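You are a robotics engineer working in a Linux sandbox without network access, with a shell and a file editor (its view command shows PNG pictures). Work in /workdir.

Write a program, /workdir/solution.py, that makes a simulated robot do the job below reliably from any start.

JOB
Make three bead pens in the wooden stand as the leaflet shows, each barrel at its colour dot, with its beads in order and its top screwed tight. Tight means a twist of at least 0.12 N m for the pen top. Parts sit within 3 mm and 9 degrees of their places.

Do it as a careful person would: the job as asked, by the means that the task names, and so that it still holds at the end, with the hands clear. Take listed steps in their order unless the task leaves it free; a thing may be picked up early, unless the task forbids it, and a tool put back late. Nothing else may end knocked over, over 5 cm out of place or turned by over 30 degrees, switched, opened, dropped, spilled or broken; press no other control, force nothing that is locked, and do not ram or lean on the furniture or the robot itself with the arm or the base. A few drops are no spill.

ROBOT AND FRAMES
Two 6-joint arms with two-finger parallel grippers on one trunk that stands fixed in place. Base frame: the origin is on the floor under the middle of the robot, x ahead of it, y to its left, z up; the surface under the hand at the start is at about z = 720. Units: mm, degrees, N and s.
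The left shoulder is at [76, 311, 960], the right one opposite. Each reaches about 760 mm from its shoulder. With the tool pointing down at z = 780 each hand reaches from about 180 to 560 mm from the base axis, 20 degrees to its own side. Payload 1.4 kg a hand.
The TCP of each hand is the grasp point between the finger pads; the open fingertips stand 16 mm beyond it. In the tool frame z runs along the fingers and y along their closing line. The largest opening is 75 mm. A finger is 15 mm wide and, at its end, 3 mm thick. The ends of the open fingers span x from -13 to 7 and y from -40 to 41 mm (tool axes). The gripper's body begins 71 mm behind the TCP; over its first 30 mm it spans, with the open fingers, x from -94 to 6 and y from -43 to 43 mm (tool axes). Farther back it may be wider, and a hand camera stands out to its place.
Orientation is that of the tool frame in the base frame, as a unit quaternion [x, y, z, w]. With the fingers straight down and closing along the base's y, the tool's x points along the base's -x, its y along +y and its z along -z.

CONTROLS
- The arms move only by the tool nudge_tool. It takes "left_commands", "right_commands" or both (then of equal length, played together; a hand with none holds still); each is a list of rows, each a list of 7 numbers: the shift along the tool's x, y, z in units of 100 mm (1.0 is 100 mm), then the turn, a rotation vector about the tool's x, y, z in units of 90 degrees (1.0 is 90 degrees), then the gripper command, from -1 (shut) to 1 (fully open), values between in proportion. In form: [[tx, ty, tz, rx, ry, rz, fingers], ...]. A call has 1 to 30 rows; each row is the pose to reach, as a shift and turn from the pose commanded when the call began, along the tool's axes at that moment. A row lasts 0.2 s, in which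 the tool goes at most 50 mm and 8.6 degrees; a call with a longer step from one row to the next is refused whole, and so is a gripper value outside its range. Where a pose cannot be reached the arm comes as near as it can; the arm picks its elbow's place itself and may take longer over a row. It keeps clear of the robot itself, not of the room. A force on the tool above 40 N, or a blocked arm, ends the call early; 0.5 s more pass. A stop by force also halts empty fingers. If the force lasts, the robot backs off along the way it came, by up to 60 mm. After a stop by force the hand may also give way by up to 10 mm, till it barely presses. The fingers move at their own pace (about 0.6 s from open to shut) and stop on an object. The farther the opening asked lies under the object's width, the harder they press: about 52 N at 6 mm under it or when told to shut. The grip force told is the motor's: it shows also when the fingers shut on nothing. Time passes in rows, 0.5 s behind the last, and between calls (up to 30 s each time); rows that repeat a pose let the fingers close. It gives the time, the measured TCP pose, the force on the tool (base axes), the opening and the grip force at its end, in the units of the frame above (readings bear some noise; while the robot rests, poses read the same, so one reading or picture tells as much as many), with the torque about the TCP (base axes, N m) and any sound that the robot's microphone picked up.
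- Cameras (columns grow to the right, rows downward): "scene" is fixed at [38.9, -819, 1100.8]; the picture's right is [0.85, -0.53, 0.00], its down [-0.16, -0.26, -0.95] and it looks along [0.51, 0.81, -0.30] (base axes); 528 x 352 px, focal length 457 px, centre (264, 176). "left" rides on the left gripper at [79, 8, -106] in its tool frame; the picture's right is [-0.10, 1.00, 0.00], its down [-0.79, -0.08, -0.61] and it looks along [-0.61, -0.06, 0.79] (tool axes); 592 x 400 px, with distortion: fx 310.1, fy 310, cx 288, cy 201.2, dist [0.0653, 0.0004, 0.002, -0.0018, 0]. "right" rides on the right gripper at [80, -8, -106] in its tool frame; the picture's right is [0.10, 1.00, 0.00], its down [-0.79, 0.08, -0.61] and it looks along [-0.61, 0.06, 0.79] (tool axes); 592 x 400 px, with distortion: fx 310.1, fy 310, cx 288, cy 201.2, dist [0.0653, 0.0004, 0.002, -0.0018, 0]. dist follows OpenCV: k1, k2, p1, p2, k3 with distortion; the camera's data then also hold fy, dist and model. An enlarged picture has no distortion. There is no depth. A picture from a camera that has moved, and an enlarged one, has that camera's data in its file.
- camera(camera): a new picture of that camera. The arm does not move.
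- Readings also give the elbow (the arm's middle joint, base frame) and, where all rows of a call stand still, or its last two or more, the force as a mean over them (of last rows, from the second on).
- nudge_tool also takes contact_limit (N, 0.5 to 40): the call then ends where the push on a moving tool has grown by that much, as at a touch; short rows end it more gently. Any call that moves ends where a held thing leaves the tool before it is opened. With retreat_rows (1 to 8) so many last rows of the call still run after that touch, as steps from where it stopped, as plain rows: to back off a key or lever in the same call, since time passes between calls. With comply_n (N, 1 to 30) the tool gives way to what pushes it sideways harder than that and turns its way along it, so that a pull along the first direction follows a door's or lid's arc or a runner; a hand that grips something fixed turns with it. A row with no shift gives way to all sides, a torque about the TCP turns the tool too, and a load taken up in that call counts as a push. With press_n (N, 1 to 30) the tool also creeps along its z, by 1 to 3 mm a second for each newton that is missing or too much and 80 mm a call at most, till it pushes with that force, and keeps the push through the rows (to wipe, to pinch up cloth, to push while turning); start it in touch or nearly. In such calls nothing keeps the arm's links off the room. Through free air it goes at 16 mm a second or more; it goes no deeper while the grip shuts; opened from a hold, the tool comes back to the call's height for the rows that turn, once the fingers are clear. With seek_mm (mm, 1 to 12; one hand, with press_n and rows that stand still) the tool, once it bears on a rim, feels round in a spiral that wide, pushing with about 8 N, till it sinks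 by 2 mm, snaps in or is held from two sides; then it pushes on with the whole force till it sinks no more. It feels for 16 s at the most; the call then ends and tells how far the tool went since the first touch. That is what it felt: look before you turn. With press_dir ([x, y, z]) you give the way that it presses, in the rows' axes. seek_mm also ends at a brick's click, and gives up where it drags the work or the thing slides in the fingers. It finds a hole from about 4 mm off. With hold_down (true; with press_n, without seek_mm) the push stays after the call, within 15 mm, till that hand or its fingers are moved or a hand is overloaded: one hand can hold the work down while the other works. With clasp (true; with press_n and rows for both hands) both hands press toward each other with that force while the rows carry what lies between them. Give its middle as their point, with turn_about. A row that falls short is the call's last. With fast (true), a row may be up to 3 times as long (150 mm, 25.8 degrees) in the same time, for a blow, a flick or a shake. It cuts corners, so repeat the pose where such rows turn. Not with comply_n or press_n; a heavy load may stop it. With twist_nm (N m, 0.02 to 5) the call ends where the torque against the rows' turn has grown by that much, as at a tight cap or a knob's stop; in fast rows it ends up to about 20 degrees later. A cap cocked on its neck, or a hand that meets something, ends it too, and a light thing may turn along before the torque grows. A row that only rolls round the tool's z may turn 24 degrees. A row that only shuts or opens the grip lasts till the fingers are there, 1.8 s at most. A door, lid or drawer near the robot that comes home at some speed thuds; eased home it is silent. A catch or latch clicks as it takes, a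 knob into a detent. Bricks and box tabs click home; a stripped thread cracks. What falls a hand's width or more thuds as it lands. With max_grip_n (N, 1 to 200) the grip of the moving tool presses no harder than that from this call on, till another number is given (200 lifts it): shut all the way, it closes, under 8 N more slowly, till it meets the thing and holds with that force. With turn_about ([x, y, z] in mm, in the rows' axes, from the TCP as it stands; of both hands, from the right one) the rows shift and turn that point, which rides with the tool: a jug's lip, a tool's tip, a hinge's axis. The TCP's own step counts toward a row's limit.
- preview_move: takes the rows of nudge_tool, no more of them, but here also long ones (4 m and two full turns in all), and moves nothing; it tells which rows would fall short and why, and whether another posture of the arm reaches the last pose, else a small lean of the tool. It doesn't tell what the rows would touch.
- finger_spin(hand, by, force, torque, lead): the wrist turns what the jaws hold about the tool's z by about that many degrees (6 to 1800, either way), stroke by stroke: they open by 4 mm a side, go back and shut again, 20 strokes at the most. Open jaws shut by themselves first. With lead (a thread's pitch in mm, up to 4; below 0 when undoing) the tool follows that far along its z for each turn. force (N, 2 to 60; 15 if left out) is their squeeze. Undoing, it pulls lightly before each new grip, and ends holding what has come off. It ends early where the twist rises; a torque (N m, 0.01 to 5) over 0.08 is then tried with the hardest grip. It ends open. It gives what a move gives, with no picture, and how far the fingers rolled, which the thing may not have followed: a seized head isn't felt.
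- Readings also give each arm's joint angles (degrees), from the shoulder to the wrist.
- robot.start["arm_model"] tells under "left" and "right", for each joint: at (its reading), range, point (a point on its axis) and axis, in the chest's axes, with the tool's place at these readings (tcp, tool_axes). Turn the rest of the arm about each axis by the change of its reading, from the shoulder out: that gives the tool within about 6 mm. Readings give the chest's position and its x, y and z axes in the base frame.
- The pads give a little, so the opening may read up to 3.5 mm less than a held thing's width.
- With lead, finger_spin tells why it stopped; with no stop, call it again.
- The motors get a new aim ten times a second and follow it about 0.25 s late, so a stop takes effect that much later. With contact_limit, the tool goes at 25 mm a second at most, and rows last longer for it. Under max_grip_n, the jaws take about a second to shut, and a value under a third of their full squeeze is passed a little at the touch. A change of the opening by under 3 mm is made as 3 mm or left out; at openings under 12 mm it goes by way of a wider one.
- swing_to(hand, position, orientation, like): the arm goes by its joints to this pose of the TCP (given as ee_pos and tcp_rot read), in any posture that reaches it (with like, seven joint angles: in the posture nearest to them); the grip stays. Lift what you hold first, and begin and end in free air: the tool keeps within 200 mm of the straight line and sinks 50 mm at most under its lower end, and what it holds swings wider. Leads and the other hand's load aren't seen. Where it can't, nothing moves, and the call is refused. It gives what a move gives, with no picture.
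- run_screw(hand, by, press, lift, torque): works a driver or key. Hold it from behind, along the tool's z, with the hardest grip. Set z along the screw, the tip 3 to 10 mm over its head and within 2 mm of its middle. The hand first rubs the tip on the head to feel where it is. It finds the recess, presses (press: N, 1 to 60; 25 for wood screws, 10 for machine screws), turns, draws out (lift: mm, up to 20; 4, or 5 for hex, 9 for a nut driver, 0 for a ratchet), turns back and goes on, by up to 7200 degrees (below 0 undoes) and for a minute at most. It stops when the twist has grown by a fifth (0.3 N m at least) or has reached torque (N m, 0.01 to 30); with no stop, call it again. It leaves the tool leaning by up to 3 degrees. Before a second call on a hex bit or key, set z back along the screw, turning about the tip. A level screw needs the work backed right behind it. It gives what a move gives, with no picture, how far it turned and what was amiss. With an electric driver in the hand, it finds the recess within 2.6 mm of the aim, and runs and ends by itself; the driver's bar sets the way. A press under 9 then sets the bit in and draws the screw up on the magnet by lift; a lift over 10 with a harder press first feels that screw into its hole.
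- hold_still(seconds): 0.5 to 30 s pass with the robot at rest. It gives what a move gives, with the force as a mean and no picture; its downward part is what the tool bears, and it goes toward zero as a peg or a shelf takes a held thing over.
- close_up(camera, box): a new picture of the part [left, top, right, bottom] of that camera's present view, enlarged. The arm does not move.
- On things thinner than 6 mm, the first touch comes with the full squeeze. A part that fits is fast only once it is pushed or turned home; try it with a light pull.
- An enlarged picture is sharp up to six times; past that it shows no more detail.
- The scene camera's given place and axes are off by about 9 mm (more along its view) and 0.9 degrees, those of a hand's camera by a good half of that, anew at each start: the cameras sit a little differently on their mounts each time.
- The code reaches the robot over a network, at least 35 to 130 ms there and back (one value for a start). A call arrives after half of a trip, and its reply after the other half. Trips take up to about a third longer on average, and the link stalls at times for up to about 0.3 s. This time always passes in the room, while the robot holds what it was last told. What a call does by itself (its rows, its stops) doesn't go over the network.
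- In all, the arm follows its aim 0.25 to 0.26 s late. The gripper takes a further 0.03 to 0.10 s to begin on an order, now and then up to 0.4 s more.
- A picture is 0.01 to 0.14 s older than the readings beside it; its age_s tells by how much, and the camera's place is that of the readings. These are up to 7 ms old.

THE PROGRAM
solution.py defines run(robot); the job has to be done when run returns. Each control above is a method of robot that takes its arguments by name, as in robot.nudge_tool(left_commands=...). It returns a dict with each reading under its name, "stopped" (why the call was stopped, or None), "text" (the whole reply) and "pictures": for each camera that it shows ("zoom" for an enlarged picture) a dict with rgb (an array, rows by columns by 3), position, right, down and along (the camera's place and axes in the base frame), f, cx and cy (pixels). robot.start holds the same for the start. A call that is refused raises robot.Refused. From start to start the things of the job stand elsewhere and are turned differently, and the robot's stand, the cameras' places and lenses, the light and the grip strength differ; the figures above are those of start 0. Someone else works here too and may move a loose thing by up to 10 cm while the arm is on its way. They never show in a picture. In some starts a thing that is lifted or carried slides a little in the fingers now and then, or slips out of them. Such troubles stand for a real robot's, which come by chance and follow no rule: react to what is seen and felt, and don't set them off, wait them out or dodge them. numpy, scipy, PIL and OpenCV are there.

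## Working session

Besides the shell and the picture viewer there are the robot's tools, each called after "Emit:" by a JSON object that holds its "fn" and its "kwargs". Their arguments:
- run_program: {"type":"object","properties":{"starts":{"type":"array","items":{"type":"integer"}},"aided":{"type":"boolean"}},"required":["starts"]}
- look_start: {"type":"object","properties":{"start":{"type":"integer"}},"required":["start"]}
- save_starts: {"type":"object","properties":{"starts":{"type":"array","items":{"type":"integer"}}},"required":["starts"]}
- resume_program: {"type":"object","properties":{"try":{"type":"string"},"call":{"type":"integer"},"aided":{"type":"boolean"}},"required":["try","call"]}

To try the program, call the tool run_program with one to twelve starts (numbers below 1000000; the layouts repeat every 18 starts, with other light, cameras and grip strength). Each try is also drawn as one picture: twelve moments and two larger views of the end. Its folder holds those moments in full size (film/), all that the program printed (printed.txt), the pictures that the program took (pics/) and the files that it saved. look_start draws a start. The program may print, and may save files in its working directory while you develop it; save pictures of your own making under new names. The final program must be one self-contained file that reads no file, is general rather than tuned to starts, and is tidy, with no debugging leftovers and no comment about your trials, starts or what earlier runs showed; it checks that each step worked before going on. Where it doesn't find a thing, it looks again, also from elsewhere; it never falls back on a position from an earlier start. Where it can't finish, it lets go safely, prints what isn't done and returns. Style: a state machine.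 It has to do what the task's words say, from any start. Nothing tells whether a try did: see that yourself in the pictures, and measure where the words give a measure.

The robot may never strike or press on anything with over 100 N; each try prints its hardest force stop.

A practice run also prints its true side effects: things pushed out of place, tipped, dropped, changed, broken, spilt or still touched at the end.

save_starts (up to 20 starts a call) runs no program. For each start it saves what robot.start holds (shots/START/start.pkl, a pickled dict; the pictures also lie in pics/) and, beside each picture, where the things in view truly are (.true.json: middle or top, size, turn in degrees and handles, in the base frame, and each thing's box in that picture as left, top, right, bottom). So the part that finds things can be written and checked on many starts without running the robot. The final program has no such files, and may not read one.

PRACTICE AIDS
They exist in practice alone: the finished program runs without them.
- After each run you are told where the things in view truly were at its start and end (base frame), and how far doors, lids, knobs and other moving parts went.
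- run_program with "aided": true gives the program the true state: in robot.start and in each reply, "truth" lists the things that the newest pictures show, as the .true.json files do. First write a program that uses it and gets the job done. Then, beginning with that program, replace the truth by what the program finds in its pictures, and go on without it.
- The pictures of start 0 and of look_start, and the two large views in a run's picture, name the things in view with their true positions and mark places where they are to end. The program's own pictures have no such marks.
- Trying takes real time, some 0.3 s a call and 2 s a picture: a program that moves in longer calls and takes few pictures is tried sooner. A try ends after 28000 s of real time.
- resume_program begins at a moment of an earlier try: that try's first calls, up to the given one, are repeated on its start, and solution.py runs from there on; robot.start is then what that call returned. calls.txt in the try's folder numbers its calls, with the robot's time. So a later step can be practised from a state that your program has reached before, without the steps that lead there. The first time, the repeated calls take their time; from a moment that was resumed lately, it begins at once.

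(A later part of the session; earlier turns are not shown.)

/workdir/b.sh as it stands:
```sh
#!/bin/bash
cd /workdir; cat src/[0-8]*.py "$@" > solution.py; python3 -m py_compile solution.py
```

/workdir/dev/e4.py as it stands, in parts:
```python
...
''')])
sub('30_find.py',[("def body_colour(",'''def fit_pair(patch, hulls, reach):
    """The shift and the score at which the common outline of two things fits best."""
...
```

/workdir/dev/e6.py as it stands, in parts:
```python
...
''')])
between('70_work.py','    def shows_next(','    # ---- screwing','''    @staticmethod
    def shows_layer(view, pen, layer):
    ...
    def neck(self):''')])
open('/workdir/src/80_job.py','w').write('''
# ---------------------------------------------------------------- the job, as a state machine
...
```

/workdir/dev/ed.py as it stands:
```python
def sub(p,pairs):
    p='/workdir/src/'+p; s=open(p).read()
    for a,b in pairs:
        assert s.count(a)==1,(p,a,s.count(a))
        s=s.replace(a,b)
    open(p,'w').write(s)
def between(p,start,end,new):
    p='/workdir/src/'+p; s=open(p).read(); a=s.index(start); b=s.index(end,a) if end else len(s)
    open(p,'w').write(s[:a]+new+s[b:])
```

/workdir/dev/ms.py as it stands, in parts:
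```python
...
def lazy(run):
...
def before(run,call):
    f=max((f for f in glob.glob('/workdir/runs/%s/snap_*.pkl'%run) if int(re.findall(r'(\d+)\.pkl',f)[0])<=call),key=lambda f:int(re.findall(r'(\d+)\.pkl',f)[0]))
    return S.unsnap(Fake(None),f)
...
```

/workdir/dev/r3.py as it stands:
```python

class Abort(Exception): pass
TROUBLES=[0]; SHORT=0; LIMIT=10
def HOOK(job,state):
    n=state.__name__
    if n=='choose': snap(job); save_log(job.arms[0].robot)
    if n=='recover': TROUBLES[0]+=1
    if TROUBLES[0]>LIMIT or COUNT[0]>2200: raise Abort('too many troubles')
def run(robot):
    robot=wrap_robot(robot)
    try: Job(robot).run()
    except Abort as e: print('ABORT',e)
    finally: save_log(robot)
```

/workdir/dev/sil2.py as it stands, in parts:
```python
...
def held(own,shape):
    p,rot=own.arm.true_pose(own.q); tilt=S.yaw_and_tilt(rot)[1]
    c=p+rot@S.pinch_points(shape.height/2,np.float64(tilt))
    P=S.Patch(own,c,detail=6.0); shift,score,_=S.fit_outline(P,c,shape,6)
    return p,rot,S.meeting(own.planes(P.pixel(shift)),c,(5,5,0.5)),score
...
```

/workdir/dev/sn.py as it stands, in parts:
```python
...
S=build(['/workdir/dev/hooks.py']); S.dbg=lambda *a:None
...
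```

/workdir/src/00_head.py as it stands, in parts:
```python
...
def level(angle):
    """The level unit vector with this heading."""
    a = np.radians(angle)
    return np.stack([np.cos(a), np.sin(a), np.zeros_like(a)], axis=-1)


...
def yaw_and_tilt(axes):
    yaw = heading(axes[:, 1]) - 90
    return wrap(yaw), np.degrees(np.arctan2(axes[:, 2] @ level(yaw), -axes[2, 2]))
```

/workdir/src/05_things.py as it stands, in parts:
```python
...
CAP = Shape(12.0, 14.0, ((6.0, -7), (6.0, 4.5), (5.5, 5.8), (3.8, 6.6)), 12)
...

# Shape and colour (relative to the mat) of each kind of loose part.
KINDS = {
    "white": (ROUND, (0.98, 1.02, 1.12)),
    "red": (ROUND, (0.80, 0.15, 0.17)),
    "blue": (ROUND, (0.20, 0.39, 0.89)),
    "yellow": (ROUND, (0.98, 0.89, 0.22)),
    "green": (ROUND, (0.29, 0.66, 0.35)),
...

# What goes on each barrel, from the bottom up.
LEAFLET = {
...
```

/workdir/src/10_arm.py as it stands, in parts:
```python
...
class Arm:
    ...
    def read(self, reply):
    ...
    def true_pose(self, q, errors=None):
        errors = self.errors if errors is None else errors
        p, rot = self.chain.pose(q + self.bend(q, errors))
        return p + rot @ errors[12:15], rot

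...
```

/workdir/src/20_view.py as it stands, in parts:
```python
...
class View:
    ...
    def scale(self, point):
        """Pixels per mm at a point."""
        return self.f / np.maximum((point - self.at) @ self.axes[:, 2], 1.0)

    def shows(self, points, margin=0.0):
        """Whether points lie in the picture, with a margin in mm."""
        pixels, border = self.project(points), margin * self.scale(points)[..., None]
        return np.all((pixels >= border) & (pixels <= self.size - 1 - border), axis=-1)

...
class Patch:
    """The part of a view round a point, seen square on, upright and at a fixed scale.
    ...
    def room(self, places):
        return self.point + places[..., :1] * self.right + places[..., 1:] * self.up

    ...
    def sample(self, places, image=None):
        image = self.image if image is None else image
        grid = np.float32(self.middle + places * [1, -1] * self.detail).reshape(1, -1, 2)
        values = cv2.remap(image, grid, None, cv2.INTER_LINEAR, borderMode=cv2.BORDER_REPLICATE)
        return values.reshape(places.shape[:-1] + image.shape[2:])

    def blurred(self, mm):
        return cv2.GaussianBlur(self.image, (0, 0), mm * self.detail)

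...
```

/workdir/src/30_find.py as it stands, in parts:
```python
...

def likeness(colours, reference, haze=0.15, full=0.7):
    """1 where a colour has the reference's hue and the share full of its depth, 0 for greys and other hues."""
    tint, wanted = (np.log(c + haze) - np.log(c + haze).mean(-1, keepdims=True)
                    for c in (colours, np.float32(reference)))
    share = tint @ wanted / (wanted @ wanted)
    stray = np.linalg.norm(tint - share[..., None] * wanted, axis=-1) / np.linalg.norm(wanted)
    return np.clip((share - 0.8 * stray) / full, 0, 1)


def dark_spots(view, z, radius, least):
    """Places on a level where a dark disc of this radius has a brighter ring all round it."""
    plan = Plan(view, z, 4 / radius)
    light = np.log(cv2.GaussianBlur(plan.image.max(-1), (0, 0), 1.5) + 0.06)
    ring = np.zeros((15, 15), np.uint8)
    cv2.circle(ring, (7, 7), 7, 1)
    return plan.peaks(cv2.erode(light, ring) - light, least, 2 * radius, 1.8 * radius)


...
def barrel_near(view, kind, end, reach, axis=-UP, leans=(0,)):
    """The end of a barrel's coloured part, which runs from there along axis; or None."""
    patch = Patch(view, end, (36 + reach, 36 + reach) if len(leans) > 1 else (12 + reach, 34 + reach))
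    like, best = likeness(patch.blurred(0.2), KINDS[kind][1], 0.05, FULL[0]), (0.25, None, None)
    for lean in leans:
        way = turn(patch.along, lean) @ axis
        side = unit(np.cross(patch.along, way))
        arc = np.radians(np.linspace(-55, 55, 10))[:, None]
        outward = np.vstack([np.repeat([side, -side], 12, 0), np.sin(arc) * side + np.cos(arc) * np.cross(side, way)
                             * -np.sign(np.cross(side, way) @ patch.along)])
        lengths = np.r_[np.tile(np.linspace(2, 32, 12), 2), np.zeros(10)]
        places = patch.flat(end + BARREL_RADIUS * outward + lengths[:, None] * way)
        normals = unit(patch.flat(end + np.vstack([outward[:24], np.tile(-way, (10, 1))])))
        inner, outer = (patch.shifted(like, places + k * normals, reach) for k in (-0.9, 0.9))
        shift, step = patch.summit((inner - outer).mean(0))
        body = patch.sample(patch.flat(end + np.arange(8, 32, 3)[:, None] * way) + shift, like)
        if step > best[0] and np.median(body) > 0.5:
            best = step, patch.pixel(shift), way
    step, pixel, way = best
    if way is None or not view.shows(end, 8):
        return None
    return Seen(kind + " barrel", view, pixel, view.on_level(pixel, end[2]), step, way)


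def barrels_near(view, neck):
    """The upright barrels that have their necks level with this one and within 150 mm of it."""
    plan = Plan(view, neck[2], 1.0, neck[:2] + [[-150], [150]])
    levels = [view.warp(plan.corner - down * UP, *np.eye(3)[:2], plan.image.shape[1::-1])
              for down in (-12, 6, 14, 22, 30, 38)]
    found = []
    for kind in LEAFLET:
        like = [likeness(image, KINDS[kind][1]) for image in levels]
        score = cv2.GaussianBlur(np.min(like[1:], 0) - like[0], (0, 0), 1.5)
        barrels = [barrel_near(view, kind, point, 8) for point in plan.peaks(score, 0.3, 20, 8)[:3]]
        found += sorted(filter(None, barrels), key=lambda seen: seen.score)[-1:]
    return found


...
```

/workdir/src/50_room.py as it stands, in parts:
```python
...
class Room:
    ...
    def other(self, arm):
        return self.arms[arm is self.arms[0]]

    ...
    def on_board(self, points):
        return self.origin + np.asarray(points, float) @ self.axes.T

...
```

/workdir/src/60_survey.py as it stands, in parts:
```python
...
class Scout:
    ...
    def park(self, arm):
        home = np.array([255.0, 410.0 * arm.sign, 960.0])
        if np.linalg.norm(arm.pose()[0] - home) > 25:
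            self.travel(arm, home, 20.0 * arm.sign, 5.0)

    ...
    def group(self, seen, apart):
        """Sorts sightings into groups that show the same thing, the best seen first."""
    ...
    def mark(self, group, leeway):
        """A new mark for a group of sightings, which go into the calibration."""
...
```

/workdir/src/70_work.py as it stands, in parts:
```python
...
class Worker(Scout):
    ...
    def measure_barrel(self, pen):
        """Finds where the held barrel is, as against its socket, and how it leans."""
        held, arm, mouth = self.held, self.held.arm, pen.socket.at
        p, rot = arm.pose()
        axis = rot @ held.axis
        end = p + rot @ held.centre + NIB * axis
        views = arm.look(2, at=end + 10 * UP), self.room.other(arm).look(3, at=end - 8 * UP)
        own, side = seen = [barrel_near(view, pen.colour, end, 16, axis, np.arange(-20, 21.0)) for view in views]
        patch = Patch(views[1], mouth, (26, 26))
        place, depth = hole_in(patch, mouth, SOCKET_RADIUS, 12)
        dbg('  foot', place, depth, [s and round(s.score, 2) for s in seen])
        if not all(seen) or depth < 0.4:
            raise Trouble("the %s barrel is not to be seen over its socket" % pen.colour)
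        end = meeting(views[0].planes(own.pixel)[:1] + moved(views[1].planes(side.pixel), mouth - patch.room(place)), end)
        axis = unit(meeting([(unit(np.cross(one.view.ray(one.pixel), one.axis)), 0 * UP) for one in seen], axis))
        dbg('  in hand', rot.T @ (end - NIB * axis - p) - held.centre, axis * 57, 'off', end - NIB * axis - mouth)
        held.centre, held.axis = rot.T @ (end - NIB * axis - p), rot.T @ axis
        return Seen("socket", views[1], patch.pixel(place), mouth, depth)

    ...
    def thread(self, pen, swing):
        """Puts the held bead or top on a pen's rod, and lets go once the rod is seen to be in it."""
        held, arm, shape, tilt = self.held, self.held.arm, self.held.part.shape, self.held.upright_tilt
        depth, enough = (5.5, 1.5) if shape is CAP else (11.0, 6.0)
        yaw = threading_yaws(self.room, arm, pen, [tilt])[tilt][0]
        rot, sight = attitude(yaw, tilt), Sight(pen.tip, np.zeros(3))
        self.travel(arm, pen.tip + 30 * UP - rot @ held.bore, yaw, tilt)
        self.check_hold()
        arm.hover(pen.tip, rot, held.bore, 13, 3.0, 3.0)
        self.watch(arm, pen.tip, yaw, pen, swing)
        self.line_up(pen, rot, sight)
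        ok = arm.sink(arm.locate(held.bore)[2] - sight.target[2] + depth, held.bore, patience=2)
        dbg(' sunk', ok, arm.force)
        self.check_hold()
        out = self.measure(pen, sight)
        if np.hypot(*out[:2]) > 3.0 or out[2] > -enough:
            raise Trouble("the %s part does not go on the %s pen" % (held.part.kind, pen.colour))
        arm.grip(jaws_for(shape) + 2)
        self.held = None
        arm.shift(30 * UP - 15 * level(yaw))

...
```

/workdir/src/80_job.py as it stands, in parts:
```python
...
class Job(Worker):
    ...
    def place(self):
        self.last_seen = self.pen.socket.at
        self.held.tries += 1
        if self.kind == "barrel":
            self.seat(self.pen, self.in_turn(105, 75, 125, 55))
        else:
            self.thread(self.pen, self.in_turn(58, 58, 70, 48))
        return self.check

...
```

```bash
cd /workdir/dev; cat sn.py; ../b.sh dev/hooks.py dev/r3.py; cat > t2.py <<'E'
from ms import *
for run,n in (('039_start85',108),('039_start85',117),('039_start85',135)):
    L,V,view=lazy(run); j=before(run,n); v=view(n); at=np.array([453,-220,805.])
    patch=S.Patch(v,at,(30,48),4.0)
    print(n,v.tag,v.arm.white,v.arm.side)
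    pl=np.array([(x,-15.) for x in np.arange(-12,13,1.5)])
    c=patch.sample(pl,patch.blurred(0.2))
    for p,k,l in zip(pl,c,S.likeness(c,S.KINDS['pink'][1],0.05,0.3)): print(p[0],k,np.round(k*v.arm.white),round(float(l),2))
E
python3 t2.py
```

```text
import sys,time,re; sys.path.insert(0,'/workdir/dev')
from data import *
S=build(['/workdir/dev/hooks.py']); S.dbg=lambda *a:None
np.set_printoptions(precision=1,suppress=True,linewidth=200)
def snapshot(run,k=-1):
    f=sorted(glob.glob('/workdir/runs/%s/snap_*.pkl'%run),key=lambda f:int(re.findall(r'(\d+)\.pkl',f)[0]))[k]
    return S.unsnap(Fake(None),f)
108 take_barrel [217. 207. 187.] right
-12.0 [0.2 0.2 0.1] [37. 37. 27.] 0.0
-10.5 [0.2 0.2 0.1] [37. 36. 27.] 0.0
-9.0 [0.2 0.2 0.2] [38. 38. 28.] 0.0
-7.5 [0.2 0.2 0.1] [38. 37. 28.] 0.0
-6.0 [0.2 0.2 0.2] [41. 39. 30.] 0.0
-4.5 [0.7 0.4 0.5] [161.  84.  87.] 1.0
-3.0 [0.9 0.5 0.7] [202. 104. 139.] 1.0
-1.5 [1.  0.8 1.1] [227. 158. 200.] 1.0
0.0 [1.1 0.9 1.2] [242. 194. 222.] 0.72
1.5 [1.2 1.1 1.3] [253. 218. 237.] 0.22
3.0 [1.2 1.1 1.3] [255. 225. 242.] 0.02
4.5 [1.2 1.1 1.3] [255. 222. 240.] 0.12
6.0 [0.3 0.3 0.3] [74. 58. 58.] 1.0
7.5 [0.2 0.2 0.2] [47. 42. 33.] 0.0
9.0 [0.2 0.2 0.2] [43. 41. 31.] 0.0
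10.5 [0.2 0.2 0.2] [43. 40. 31.] 0.0
12.0 [0.2 0.2 0.2] [43. 41. 30.] 0.0
117 take_barrel [217. 207. 187.] right
-12.0 [0.2 0.2 0.1] [39. 38. 27.] 0.0
-10.5 [0.2 0.2 0.1] [38. 37. 26.] 0.0
-9.0 [0.2 0.2 0.1] [39. 38. 27.] 0.0
-7.5 [0.2 0.2 0.1] [38. 37. 27.] 0.0
-6.0 [0.2 0.2 0.1] [38. 37. 27.] 0.0
-4.5 [0.6 0.3 0.3] [120.  68.  63.] 1.0
-3.0 [0.8 0.3 0.5] [167.  71.  94.] 1.0
-1.5 [0.9 0.5 0.8] [192. 111. 147.] 1.0
0.0 [1.  0.7 1. ] [211. 155. 188.] 1.0
1.5 [1.  0.9 1.1] [224. 185. 206.] 0.55
3.0 [1.1 1.  1.2] [232. 201. 217.] 0.17
4.5 [1.1 1.  1.2] [232. 201. 217.] 0.19
6.0 [0.5 0.4 0.5] [106.  83.  87.] 1.0
7.5 [0.2 0.2 0.2] [47. 42. 31.] 0.0
9.0 [0.2 0.2 0.2] [46. 43. 31.] 0.0
10.5 [0.2 0.2 0.2] [43. 41. 30.] 0.0
12.0 [0.2 0.2 0.2] [42. 40. 29.] 0.0
135 take_barrel [217. 207. 187.] right
-12.0 [0.2 0.2 0.2] [40. 38. 29.] 0.0
-10.5 [0.2 0.2 0.2] [42. 40. 29.] 0.0
-9.0 [0.2 0.2 0.2] [40. 39. 29.] 0.0
-7.5 [0.2 0.2 0.2] [40. 39. 28.] 0.0
-6.0 [0.2 0.2 0.2] [40. 39. 29.] 0.0
-4.5 [0.5 0.3 0.3] [110.  63.  59.] 0.96
-3.0 [0.8 0.3 0.5] [171.  70.  86.] 1.0
-1.5 [0.9 0.4 0.6] [188.  87. 116.] 1.0
0.0 [1.  0.6 0.9] [211. 125. 161.] 1.0
1.5 [1.  0.8 1.1] [226. 168. 202.] 1.0
3.0 [1.1 1.  1.2] [241. 201. 222.] 0.5
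4.5 [1.1 1.  1.2] [248. 213. 231.] 0.24
6.0 [0.7 0.5 0.7] [142. 113. 122.] 0.99
7.5 [0.2 0.2 0.2] [49. 45. 34.] 0.0
9.0 [0.2 0.2 0.2] [47. 44. 32.] 0.0
10.5 [0.2 0.2 0.2] [47. 45. 33.] 0.0
12.0 [0.2 0.2 0.2] [46. 44. 33.] 0.0
```

```bash
cd /workdir; grep -n "TROUBLE\|foot" runs/039_start85/dbg.txt | head -40; ls runs | tail -80 | tr '\n' ' '; df -h /workdir | tail -1
```

```text
18: 108 TROUBLE the pink barrel is not where it was
23: 117 TROUBLE the pink barrel is not where it was
28: 126 TROUBLE the pink barrel is not where it was
35: 146   foot [-0.8 -1.7] 1.29 [None, np.float32(0.57)]
36: 146 TROUBLE the pink barrel is not to be seen over its socket
42: 154 TROUBLE no clear way for the right arm
48: 162 TROUBLE no clear way for the right arm
54: 169 TROUBLE no clear way for the right arm
60: 177 TROUBLE no clear way for the right arm
66: 185 TROUBLE no clear way for the right arm
72: 193 TROUBLE no clear way for the right arm
82: 228   foot [-1.2  0.1] 0.40 [np.float32(0.48), np.float32(1.0)]
83: 228 TROUBLE the teal barrel is not to be seen over its socket
011_start3 011_start5 011_start9 012_start15 012_start3 012_start6 013_start3 014_start3 015_start3 016_start3 017_start0 017_start15 018_start0 019_start11 020_start11 021_start11 022_start11 023_start11 024_start15 025_start15 026_start15 027_start0 028_start0 029_start0 030_start0 031_start0 032_start20 032_start21 032_start24 033_start20 033_start27 033_start33 034_start20 034_start21 034_start24 034_start27 034_start34 035_start36 035_start38 035_start39 035_start41 035_start42 035_start44 035_start45 035_start47 035_start49 035_start51 035_start52 035_start53 036_start0 037_start0 037_start1 037_start2 037_start3 037_start4 037_start5 038_start54 038_start55 038_start57 038_start58 038_start59 038_start62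 038_start63 038_start65 038_start66 038_start67 038_start69 038_start70 039_start72 039_start73 039_start75 039_start76 039_start78 039_start80 039_start81 039_start83 039_start85 039_start86 039_start87 039_start88 /dev/vda        252G  5.5G   76G   7% /
```

```bash
cd /workdir/dev; cat > t2.py <<'E'
from ms import *
import collections
LIGHT=np.float32([0.94,0.98,1.08])
old=S.likeness
P={}
def lk(colours,reference,haze=0.15,full=0.7):
    if P.get('w'): colours,reference=colours/LIGHT,np.float32(reference)/LIGHT
    return old(colours,reference,P.get('haze',haze),P.get('full',full))
S.likeness=lk
variants=[{},dict(w=1),dict(w=1,full=0.45),dict(w=1,full=0.3,haze=0.15),dict(w=1,full=0.45,haze=0.15),dict(w=1,full=0.25,haze=0.3)]
res=collections.defaultdict(list)
for run in sorted(os.listdir('/workdir/runs')):
    if not run.startswith(('038','039')): continue
    try: L,V,view=lazy(run)
    except Exception as e: continue
    for n,(f,v) in V.items():
        if v['tag'] not in('take_barrel','hold_barrel'): continue
        j=before(run,n); w=view(n)
        if v['tag']=='take_barrel': c=[(b.kind,b.mark.at) for b in j.room.barrels]
        else: c=[(p.colour,p.neck) for p in j.room.pens]
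        if not c: continue
        p=w.arm.true_pose(w.q)[0]+40*S.level(S.yaw_and_tilt(w.arm.true_pose(w.q)[1])[0])
        kind,at=min(c,key=lambda k:np.linalg.norm((k[1]-p)[:2]))
        row=[]
        for var in variants:
            P.clear(); P.update(var); s=S.barrel_near(w,kind,at,14)
            row.append((s.score,*(s.pixel/w.scale(at))) if s else (0,np.nan,np.nan))
        row=np.array(row); res[kind].append(row)
        if row[:,0].min()<0.4: print(run,n,kind,v['tag'],np.round(row[:,0],2).tolist(),np.round(row[:,1]-np.nanmedian(row[:,1]),1))
np.set_printoptions(precision=2)
for k,r in res.items():
    r=np.array(r); print(k,len(r),'min',r[:,:,0].min(0),'q10',np.quantile(r[:,:,0],0.1,axis=0),'med',np.median(r[:,:,0],0))
    d=r[:,:,1:]-r[:,:1,1:]; print('   dx rms',np.sqrt(np.nanmean(d[...,0]**2,0)),'dy mean',np.nanmean(d[...,1],0),'max',np.nanmax(np.abs(d),(0,2)))
E
time python3 t2.py
```

```text
038_start70 1266 pink hold_barrel [0.0, 0.0, 0.0, 0.0, 0.0, 0.0] [nan nan nan nan nan nan]
038_start70 1273 pink hold_barrel [0.0, 0.0, 0.0, 0.0, 0.0, 0.0] [nan nan nan nan nan nan]
038_start70 1280 pink hold_barrel [0.0, 0.0, 0.0, 0.0, 0.0, 0.0] [nan nan nan nan nan nan]
pink 49 min [0. 0. 0. 0. 0. 0.] q10 [0.55 0.66 0.73 0.83 0.74 0.88] med [0.96 0.94 0.97 0.96 0.97 0.96]
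   dx rms [0.   0.12 0.14 0.17 0.14 0.18] dy mean [0.   0.04 0.12 0.18 0.13 0.22] max [0.   0.49 0.6  0.78 0.61 0.82]
teal 39 min [0.51 0.48 0.68 0.8  0.66 0.84] q10 [0.69 0.66 0.83 0.89 0.79 0.9 ] med [0.93 0.91 0.97 0.98 0.97 0.98]
   dx rms [0.   0.06 0.15 0.19 0.14 0.2 ] dy mean [ 0.   -0.06  0.09  0.22  0.1   0.27] max [0.   0.27 0.5  0.58 0.5  0.61]
purple 39 min [0.53 0.51 0.54 0.54 0.54 0.54] q10 [0.62 0.61 0.68 0.77 0.67 0.81] med [0.95 0.95 1.   1.   1.   0.99]
   dx rms [0.   0.09 0.3  0.32 0.3  0.33] dy mean [ 0.   -0.09 -0.25 -0.18 -0.31 -0.16] max [ 0.    0.41 16.07 16.05 16.04 16.04]/workdir/dev/t2.py:29: RuntimeWarning: All-NaN slice encountered
  if row[:,0].min()<0.4: print(run,n,kind,v['tag'],np.round(row[:,0],2).tolist(),np.round(row[:,1]-np.nanmedian(row[:,1]),1))

real	0m12.848s
user	0m12.574s
sys	0m0.354s
```

```bash
cd /workdir/dev; python3 - <<'E'
s=open('t2.py').read()
s=s.replace("        row=[]\n","        if run=='039_start85' and n<140: kind,at='pink',np.array([453,-220,805.])\n        row=[]\n")
s=s.replace("if row[:,0].min()<0.4:","if row[:,0].min()<0.4 or np.ptp(row[:,2])>2:").replace("np.round(row[:,1]-np.nanmedian(row[:,1]),1))","np.round(row[:,1]-np.nanmedian(row[:,1]),1),np.round(row[:,2]-np.nanmedian(row[:,2]),1))")
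open('t2.py','w').write(s)
E
python3 t2.py 2>/dev/null
```

```text
038_start70 1266 pink hold_barrel [0.0, 0.0, 0.0, 0.0, 0.0, 0.0] [nan nan nan nan nan nan] [nan nan nan nan nan nan]
038_start70 1273 pink hold_barrel [0.0, 0.0, 0.0, 0.0, 0.0, 0.0] [nan nan nan nan nan nan] [nan nan nan nan nan nan]
038_start70 1280 pink hold_barrel [0.0, 0.0, 0.0, 0.0, 0.0, 0.0] [nan nan nan nan nan nan] [nan nan nan nan nan nan]
039_start85 108 pink take_barrel [0.0, 0.0, 0.74, 0.88, 0.75, 0.95] [nan nan -0. -0.  0.  0.] [nan nan  0.  0. -0. -0.]
039_start85 117 pink take_barrel [0.0, 0.0, 0.77, 0.9, 0.77, 0.97] [ nan  nan -0.  -0.1  0.   0. ] [nan nan -0.  0. -0.  0.]
039_start85 126 pink take_barrel [0.0, 0.0, 0.7, 0.81, 0.71, 0.87] [nan nan -0.  0.  0. -0.] [ nan  nan  0.  -0.  -0.   0.5]
039_start86 1767 purple hold_barrel [0.53, 0.51, 0.68, 0.8, 0.65, 0.84] [ 1.6  1.5 -0.  -0.  -0.   0. ] [16. 16. -0. -0.  0. -0.]
pink 53 min [0. 0. 0. 0. 0. 0.] q10 [0.11 0.13 0.73 0.83 0.73 0.87] med [0.92 0.9  0.95 0.96 0.95 0.96]
   dx rms [0.   0.12 0.15 0.17 0.14 0.19] dy mean [0.   0.04 0.12 0.18 0.13 0.23] max [0.   0.49 0.6  0.78 0.61 0.82]
teal 39 min [0.51 0.48 0.68 0.8  0.66 0.84] q10 [0.69 0.66 0.83 0.89 0.79 0.9 ] med [0.93 0.91 0.97 0.98 0.97 0.98]
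   dx rms [0.   0.06 0.15 0.19 0.14 0.2 ] dy mean [ 0.   -0.06  0.09  0.22  0.1   0.27] max [0.   0.27 0.5  0.58 0.5  0.61]
purple 35 min [0.53 0.51 0.68 0.8  0.65 0.84] q10 [0.65 0.62 0.84 0.93 0.82 0.94] med [0.96 0.96 1.   1.   1.   1.  ]
   dx rms [0.   0.1  0.29 0.3  0.29 0.31] dy mean [ 0.   -0.09 -0.3  -0.22 -0.37 -0.2 ] max [ 0.    0.41 16.07 16.05 16.04 16.04]
```

```bash
cd /workdir/dev; cat > t3.py <<'E'
from ms import *
import collections
LIGHT=np.float32([0.94,0.98,1.08])
old=S.likeness
P={}
def lk(colours,reference,haze=0.15,full=0.7):
    if P.get('w'): colours,reference=colours/LIGHT,np.float32(reference)/LIGHT
    return old(colours,reference,P.get('haze',haze),P.get('full',full))
S.likeness=lk
variants=[{},dict(w=1,full=0.45,haze=0.15),dict(w=1,full=0.3,haze=0.15)]
res=collections.defaultdict(list); lst=collections.defaultdict(list)
for run in sorted(os.listdir('/workdir/runs')):
    if not run.startswith(('038','039')): continue
    try: L,V,view=lazy(run)
    except Exception as e: continue
    ns=[n for n,(f,v) in V.items() if v['tag']=='measure_barrel']
    for a,b in list(zip(ns[::2],ns[1::2]))[::2]:
        j=before(run,a); own,side=view(a),view(b); p=own.arm.true_pose(own.q)[0]
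        kind=min(j.room.pens,key=lambda k:np.linalg.norm((k.neck-p)[:2])).colour
        end=p-51*S.UP
        for w in own,side:
            row=[]
            for var in variants:
                P.clear(); P.update(var); s=S.barrel_near(w,kind,end,16,S.UP,np.arange(-12,13.0,2))
                row.append((s.score,*(s.pixel/w.scale(end))) if s else (0,np.nan,np.nan))
            row=np.array(row); res[kind].append(row)
            if row[:,0].min()<0.4 or np.ptp(row[:,2])>1.2 or np.ptp(row[:,1])>0.7: print(run,w.call,kind,np.round(row[:,0],2).tolist(),np.round(row[:,1]-np.nanmedian(row[:,1]),1),np.round(row[:,2]-np.nanmedian(row[:,2]),1))
    j=before(run,110); neck=j.room.on_board(S.RACK+80*S.UP); out=[]
    for var in variants:
        P.clear(); P.update(var); seen=[]
        for n,(f,v) in V.items():
            if v['tag'] in('sweep','find_stand'):
                w=view(n); w.arm.errors=j.arms[w.arm.side=='right'].errors; w.place()
                if w.shows(neck,-60): seen+=S.barrels_near(w,neck)
        out.append([[len(g) for g in j.group([s for s in seen if s.kind==k+' barrel'],7.0)] for k in S.LEAFLET])
    print(run,out)
np.set_printoptions(precision=2)
for k,r in res.items():
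    r=np.array(r); print(k,len(r),'min',r[:,:,0].min(0),'q10',np.quantile(r[:,:,0],0.1,axis=0),'med',np.median(r[:,:,0],0))
    d=r[:,:,1:]-r[:,:1,1:]; print('   dx rms',np.sqrt(np.nanmean(d[...,0]**2,0)),'dy mean',np.nanmean(d[...,1],0),'max',np.nanmax(np.abs(d),(0,2)))
E
time python3 t3.py 2>&1 | grep -v Warn
```

```text
038_start54 [[[6, 1], [2, 1, 1], [4, 1, 1]], [[6, 1, 1], [2, 1, 1, 1], [4, 1, 1]], [[6, 1, 1], [2, 1, 1, 1], [4, 1, 1]]]
038_start55 [[[7, 7, 5, 4, 2], [9, 3, 1, 1, 1], [6, 9, 9, 1]], [[15, 6, 8, 1, 1], [11, 3, 4, 1, 1], [6, 9, 9, 1]], [[17, 7, 9, 1], [16, 3, 5, 1, 1], [6, 9, 9, 4, 1]]]
038_start57 [[[5, 1], [3, 2, 1], [4, 2, 1, 1]], [[5, 1, 1], [4, 3, 2, 1, 1], [4, 2, 1, 1]], [[4, 1, 1, 1], [4, 3, 2, 1, 1], [4, 3, 1]]]
Traceback (most recent call last):
  File "/workdir/dev/t3.py", line 28, in <module>
    j=before(run,110); neck=j.room.on_board(S.RACK+80*S.UP); out=[]
  File "/workdir/dev/ms.py", line 14, in before
    f=max((f for f in glob.glob('/workdir/runs/%s/snap_*.pkl'%run) if int(re.findall(r'(\d+)\.pkl',f)[0])<=call),key=lambda f:int(re.findall(r'(\d+)\.pkl',f)[0]))
ValueError: max() iterable argument is empty
real	1m28.256s
user	1m23.481s
sys	0m2.706s
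```

```bash
cd /workdir/dev; sed -i "s/j=before(run,110);/j=snapshot(run,0);/; s/if v\['tag'\] in('sweep','find_stand'):/if v['tag'] in('sweep','find_stand') and n<100:/" t3.py; time python3 t3.py 2>&1 | grep -v Warn
```

```text
038_start54 [[[6, 1], [2, 1, 1], [4, 1, 1]], [[6, 1, 1], [2, 1, 1, 1], [4, 1, 1]], [[6, 1, 1], [2, 1, 1, 1], [4, 1, 1]]]
038_start55 [[[7, 1], [3, 1, 1], [6, 1, 1]], [[6, 1, 1], [3, 1, 1, 1], [6, 1, 1]], [[7, 1], [3, 1, 1, 1], [6, 1, 1]]]
038_start57 [[[5, 1], [3, 2, 1], [4, 2, 1, 1]], [[5, 1, 1], [4, 3, 2, 1, 1], [4, 2, 1, 1]], [[4, 1, 1, 1], [4, 3, 2, 1, 1], [4, 3, 1]]]
038_start58 [[[4, 3, 1], [7, 1], [4, 1, 1]], [[5, 1, 1, 1], [7, 1, 1], [5, 1]], [[5, 1, 1, 1], [7, 1, 1], [4, 1, 1]]]
038_start59 119 pink [0.31, 0.8, 0.93] [-1.2  0.1  0. ] [-0.2  0.   0.2]
038_start59 [[[4, 1, 1], [3, 1, 1], [5, 1]], [[6], [3, 1, 1, 1], [6, 1]], [[6], [3, 1, 1, 1], [6, 1]]]
038_start62 [[[5], [7, 1], [7, 1]], [[5], [7, 1], [7, 1]], [[5, 1], [7, 1], [8]]]
038_start63 [[[3, 1, 1], [6, 1, 1], [5, 1]], [[3, 1], [6, 1, 1], [5, 1]], [[3, 1], [6, 1, 1], [5, 1]]]
038_start65 180 teal [1.0, 1.0, 1.0] [ 0.   0.2 -0.5] [ 0.   0.3 -0. ]
038_start65 [[[5, 1], [7, 1], [5]], [[5, 1], [6, 1, 1], [5, 1]], [[5, 1], [7, 1, 1], [5, 1, 1]]]
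038_start66 118 pink [0.94, 0.96, 0.95] [ 0.2  0.  -0. ] [ 1.   0.  -0.2]
038_start66 [[[5, 1], [4, 1, 1], [3, 1, 1]], [[5, 1], [4, 1, 1, 1], [3, 1, 1]], [[5, 1, 1], [4, 1, 1, 1], [3, 1, 1]]]
038_start67 [[[4, 1], [7, 1], [5]], [[3, 1], [7, 1, 1], [5]], [[3, 1], [7, 1, 1], [4, 1]]]
038_start69 [[[2, 3], [8, 1], [5]], [[2], [8, 1], [5]], [[2], [8, 1], [5]]]
038_start70 [[[2, 2, 1, 1], [4, 1, 1], [5]], [[4, 1], [4, 1, 1], [5]], [[4, 1, 1], [4, 1, 1], [5]]]
039_start72 [[[3, 2, 1, 1], [2, 1, 1, 1], [5, 1, 1]], [[5, 1, 1], [2, 1, 1, 1], [5, 1, 1]], [[4, 1, 1, 1], [2, 1, 1, 1], [5, 1, 1]]]
039_start73 [[[5, 2, 1], [4, 1], [5, 1]], [[6, 1, 1, 1, 1], [4, 1, 1, 1], [4, 1]], [[6, 1, 1, 1, 1], [4, 1, 1, 1], [4, 1]]]
039_start75 [[[4, 1, 1], [5, 1, 1], [6, 1]], [[4, 1, 1, 1], [6, 1, 1, 1], [6, 1]], [[3, 1, 1, 1, 1], [7, 1, 1, 1], [6, 1]]]
039_start76 [[[4, 1], [7, 1], [5, 1]], [[3, 1, 1, 1], [7, 1, 1], [5, 1]], [[4, 1, 1], [8, 1], [5, 1]]]
039_start78 [[[5, 1], [6, 1], [7]], [[5, 1], [6, 2], [7]], [[4, 2], [6, 2], [7]]]
039_start80 [[[5, 1], [7, 1, 1], [5, 1]], [[5, 1], [7, 1, 1], [6]], [[4, 1, 1], [7, 1, 1], [6]]]
039_start81 106 pink [0.26, 0.69, 0.77] [-1.2  0.   0. ] [-0.1  0.   0. ]
039_start81 119 pink [0.41, 0.93, 1.0] [-0.9  0.1  0. ] [-0.3  0.   0.4]
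039_start81 [[[3, 1], [6, 1, 1], [5, 1]], [[3], [6, 1, 1], [5, 1]], [[3], [6, 1, 1], [5, 1]]]
039_start83 [[[6], [7], [4, 1]], [[5, 1], [7, 1, 1], [5, 1]], [[4, 1, 1], [7, 1, 1], [5, 1, 1]]]
039_start85 144 pink [0.0, 0.81, 0.96] [nan -0.  0.] [nan -0.  0.]
039_start85 [[[2, 2], [5, 1], [5]], [[4, 1], [7, 1], [6]], [[3, 2], [7, 1], [6]]]
039_start86 111 pink [0.38, 0.83, 0.96] [-1.4  0.   0. ] [-0.   0.   0.1]
039_start86 [[[5, 1, 1], [3, 1, 1, 1], [4, 1]], [[7], [3, 1, 1, 1], [4, 1]], [[6, 1], [4, 1, 1], [4, 1]]]
039_start87 [[[4, 1], [6, 1], [5]], [[3], [6, 1], [5]], [[3, 1], [6, 1], [5]]]
039_start88 [[[4, 1, 1], [3, 1], [6]], [[4, 1, 1], [3, 1, 1], [6, 1]], [[4, 1, 1], [4, 1], [6, 1]]]
pink 52 min [0.   0.69 0.77] q10 [0.56 0.89 0.96] med [0.99 0.99 1.  ]
   dx rms [0.   0.42 0.42] dy mean [ 0.   -0.22 -0.16] max [0.   1.42 1.41]
teal 48 min [0.65 0.84 0.98] q10 [0.75 0.9  0.99] med [0.97 1.   1.  ]
   dx rms [0.   0.17 0.23] dy mean [0.   0.12 0.05] max [0.   0.59 0.67]
purple 46 min [0.71 0.94 0.98] q10 [0.84 0.97 0.99] med [0.97 1.   1.  ]
   dx rms [0.   0.24 0.25] dy mean [ 0.    0.09 -0.03] max [0.   0.66 0.66]
real	2m9.564s
user	2m5.854s
sys	0m3.916s
```

```bash
cd /workdir/dev; cat > e1.py <<'E'
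from ed import *
sub('30_find.py',[('''def likeness(colours, reference, haze=0.15, full=0.7):
    """1 where a colour has the reference's hue and the share full of its depth, 0 for greys and other hues."""
    tint, wanted = (np.log(c + haze) - np.log(c + haze).mean(-1, keepdims=True)
''','''def likeness(colours, reference, full=0.7):
    """1 where a colour has the reference's hue and the share full of its depth, 0 for greys and other hues."""
    tint, wanted = (np.log(c + 0.15) - np.log(c + 0.15).mean(-1, keepdims=True)
'''),
('''def dark_spots(view''','''def barrel_likeness(colours, kind):
    """The likeness to a barrel, whose gloss may pale it to almost the colour of the light."""
    return likeness(colours / LIGHT, KINDS[kind][1] / LIGHT, 0.4)


def dark_spots(view'''),
("likeness(patch.blurred(0.2), KINDS[kind][1], 0.05, FULL[0])","barrel_likeness(patch.blurred(0.2), kind)"),
("[likeness(image, KINDS[kind][1]) for image in levels]","[barrel_likeness(image, kind) for image in levels]")])
sub('05_things.py',[('''# What goes on each barrel''','''LIGHT = np.float32([0.94, 0.98, 1.08])

# What goes on each barrel''')])
sub('05_things.py',[('''}

LIGHT =''','''}
LIGHT ='''),("# Shape and colour (relative to the mat) of each kind of loose part.","# Shape and colour of each kind of loose part, and the colour of the light; colours are relative to the mat.")])
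sub('70_work.py',[("if not all(seen) or depth < 0.4:","if not all(seen) or depth < 0.2:"),("(5.5, 1.5) if shape is CAP","(5.5, 2.8) if shape is CAP")])
sub('80_job.py',[('''        self.held.tries += 1
''','''        self.held.tries += 1
        self.park(self.room.other(self.held.arm))
''')])
E
python3 e1.py; grep -n -A40 "grip blue" ../runs/039_start75/dbg.txt | cut -c1-170 | head -90
```

```text
162: 359 grip blue False right [ 160.9 -228.   727.3] 5.49 -35 -35 81.85
163- 363 confirm by outline blue 0.86 0.11
164- 363 confirm blue 0.86 [0.2 0.4 0. ]
165- 383 low blue 0.89 [-0.1  2.7] 3.00
166- 383   miss [-16.3  -3.4   0. ]
167- 391 low blue 0.90 [-1.4  3. ] 3.00
168- 391   miss [ 3.4 -0.7  0. ]
169- 398 low blue 0.90 [-1.2  3.7] 3.00
170- 398   miss [ 4.4 -0.9  0. ]
171- 408 low blue 0.90 [-4.   4.4] 3.00
172- 408   miss [9.6 0.1 0. ]
173- 415 TROUBLE the blue part did not come between the fingers
174- 415 STATE recover teal blue 663.90
175- 415 STATE resume teal blue 663.90
176- 415 STATE look_again teal blue 663.90
177- 418 study blue [ 160.9 -228.   727. ] 0.85
178- 421 study blue [ 161.5 -228.8  727. ] 0.89
179- 424 study blue [ 160.6 -227.7  727. ] 0.83
180- 424   axis [-0.92, 0.34, 0.19] 0.89 0.00 [0.8 0.8]
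181- 424 STATE choose teal blue 676.50
182- 424 STATE fetch teal blue 676.50
183: 424 grip blue False right [ 162.1 -227.3  727.3] 5.47 -35 -35 91.94
184- 427 confirm by outline blue 0.86 0.12
185- 427 confirm blue 0.86 [0.1 0.3 0. ]
186- 433 low blue 0.89 [0.5 0.9] 3.00
187- 433   miss [-15.7  -4.9   0. ]
188- 441 low blue 0.89 [-1.2  3.1] 3.00
189- 441   miss [-0.2 -1.1  0. ]
190- 442 grip 14.30 11.00
191- 445 STATE move teal blue 706.90
192- 445   spots 8 34.86
193- 445 set down [ 452.6 -204.   726. ] 88.74 -35 [-0.4 -0.9  0.1] [-4.5  0.   6.5]
194- 445 TROUBLE no clear way for the right arm
195- 445 STATE recover teal blue 706.90
196- 447 STATE resume teal blue 730.40
197- 447 STATE move teal blue 730.40
198- 447   spots 8 34.86
199- 447 set down [ 452.6 -204.   726. ] 88.74 -35 [-0.4 -0.9  0.1] [-4.5  0.   6.5]
200- 447 TROUBLE no clear way for the right arm
201- 447 STATE recover teal blue 730.40
202- 449 STATE resume teal blue 754.50
203- 449 STATE move teal blue 754.50
204- 449   spots 8 34.86
205- 449 set down [ 452.6 -204.   726. ] 88.74 -35 [-0.4 -0.9  0.1] [-4.5  0.   6.5]
206- 449 TROUBLE no clear way for the right arm
207- 449 STATE recover teal blue 754.50
208- 451 STATE resume teal blue 777.40
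209- 451 STATE move teal blue 777.40
210- 451   spots 8 34.86
211- 451 set down [ 452.6 -204.   726. ] 88.74 -35 [-0.4 -0.9  0.1] [-4.5  0.   6.5]
212- 451 TROUBLE no clear way for the right arm
213- 451 STATE recover teal blue 777.40
214- 453 STATE resume teal blue 799.90
215- 453 STATE move teal blue 799.90
216- 453   spots 8 34.86
217- 453 set down [ 452.6 -204.   726. ] 88.74 -35 [-0.4 -0.9  0.1] [-4.5  0.   6.5]
218- 453 TROUBLE no clear way for the right arm
219- 453 STATE recover teal blue 799.90
220- 455 STATE resume teal blue 823.20
221- 455 STATE move teal blue 823.20
222- 455   spots 8 34.86
223- 455 set down [ 452.6 -204.   726. ] 88.74 -35 [-0.4 -0.9  0.1] [-4.5  0.   6.5]
```

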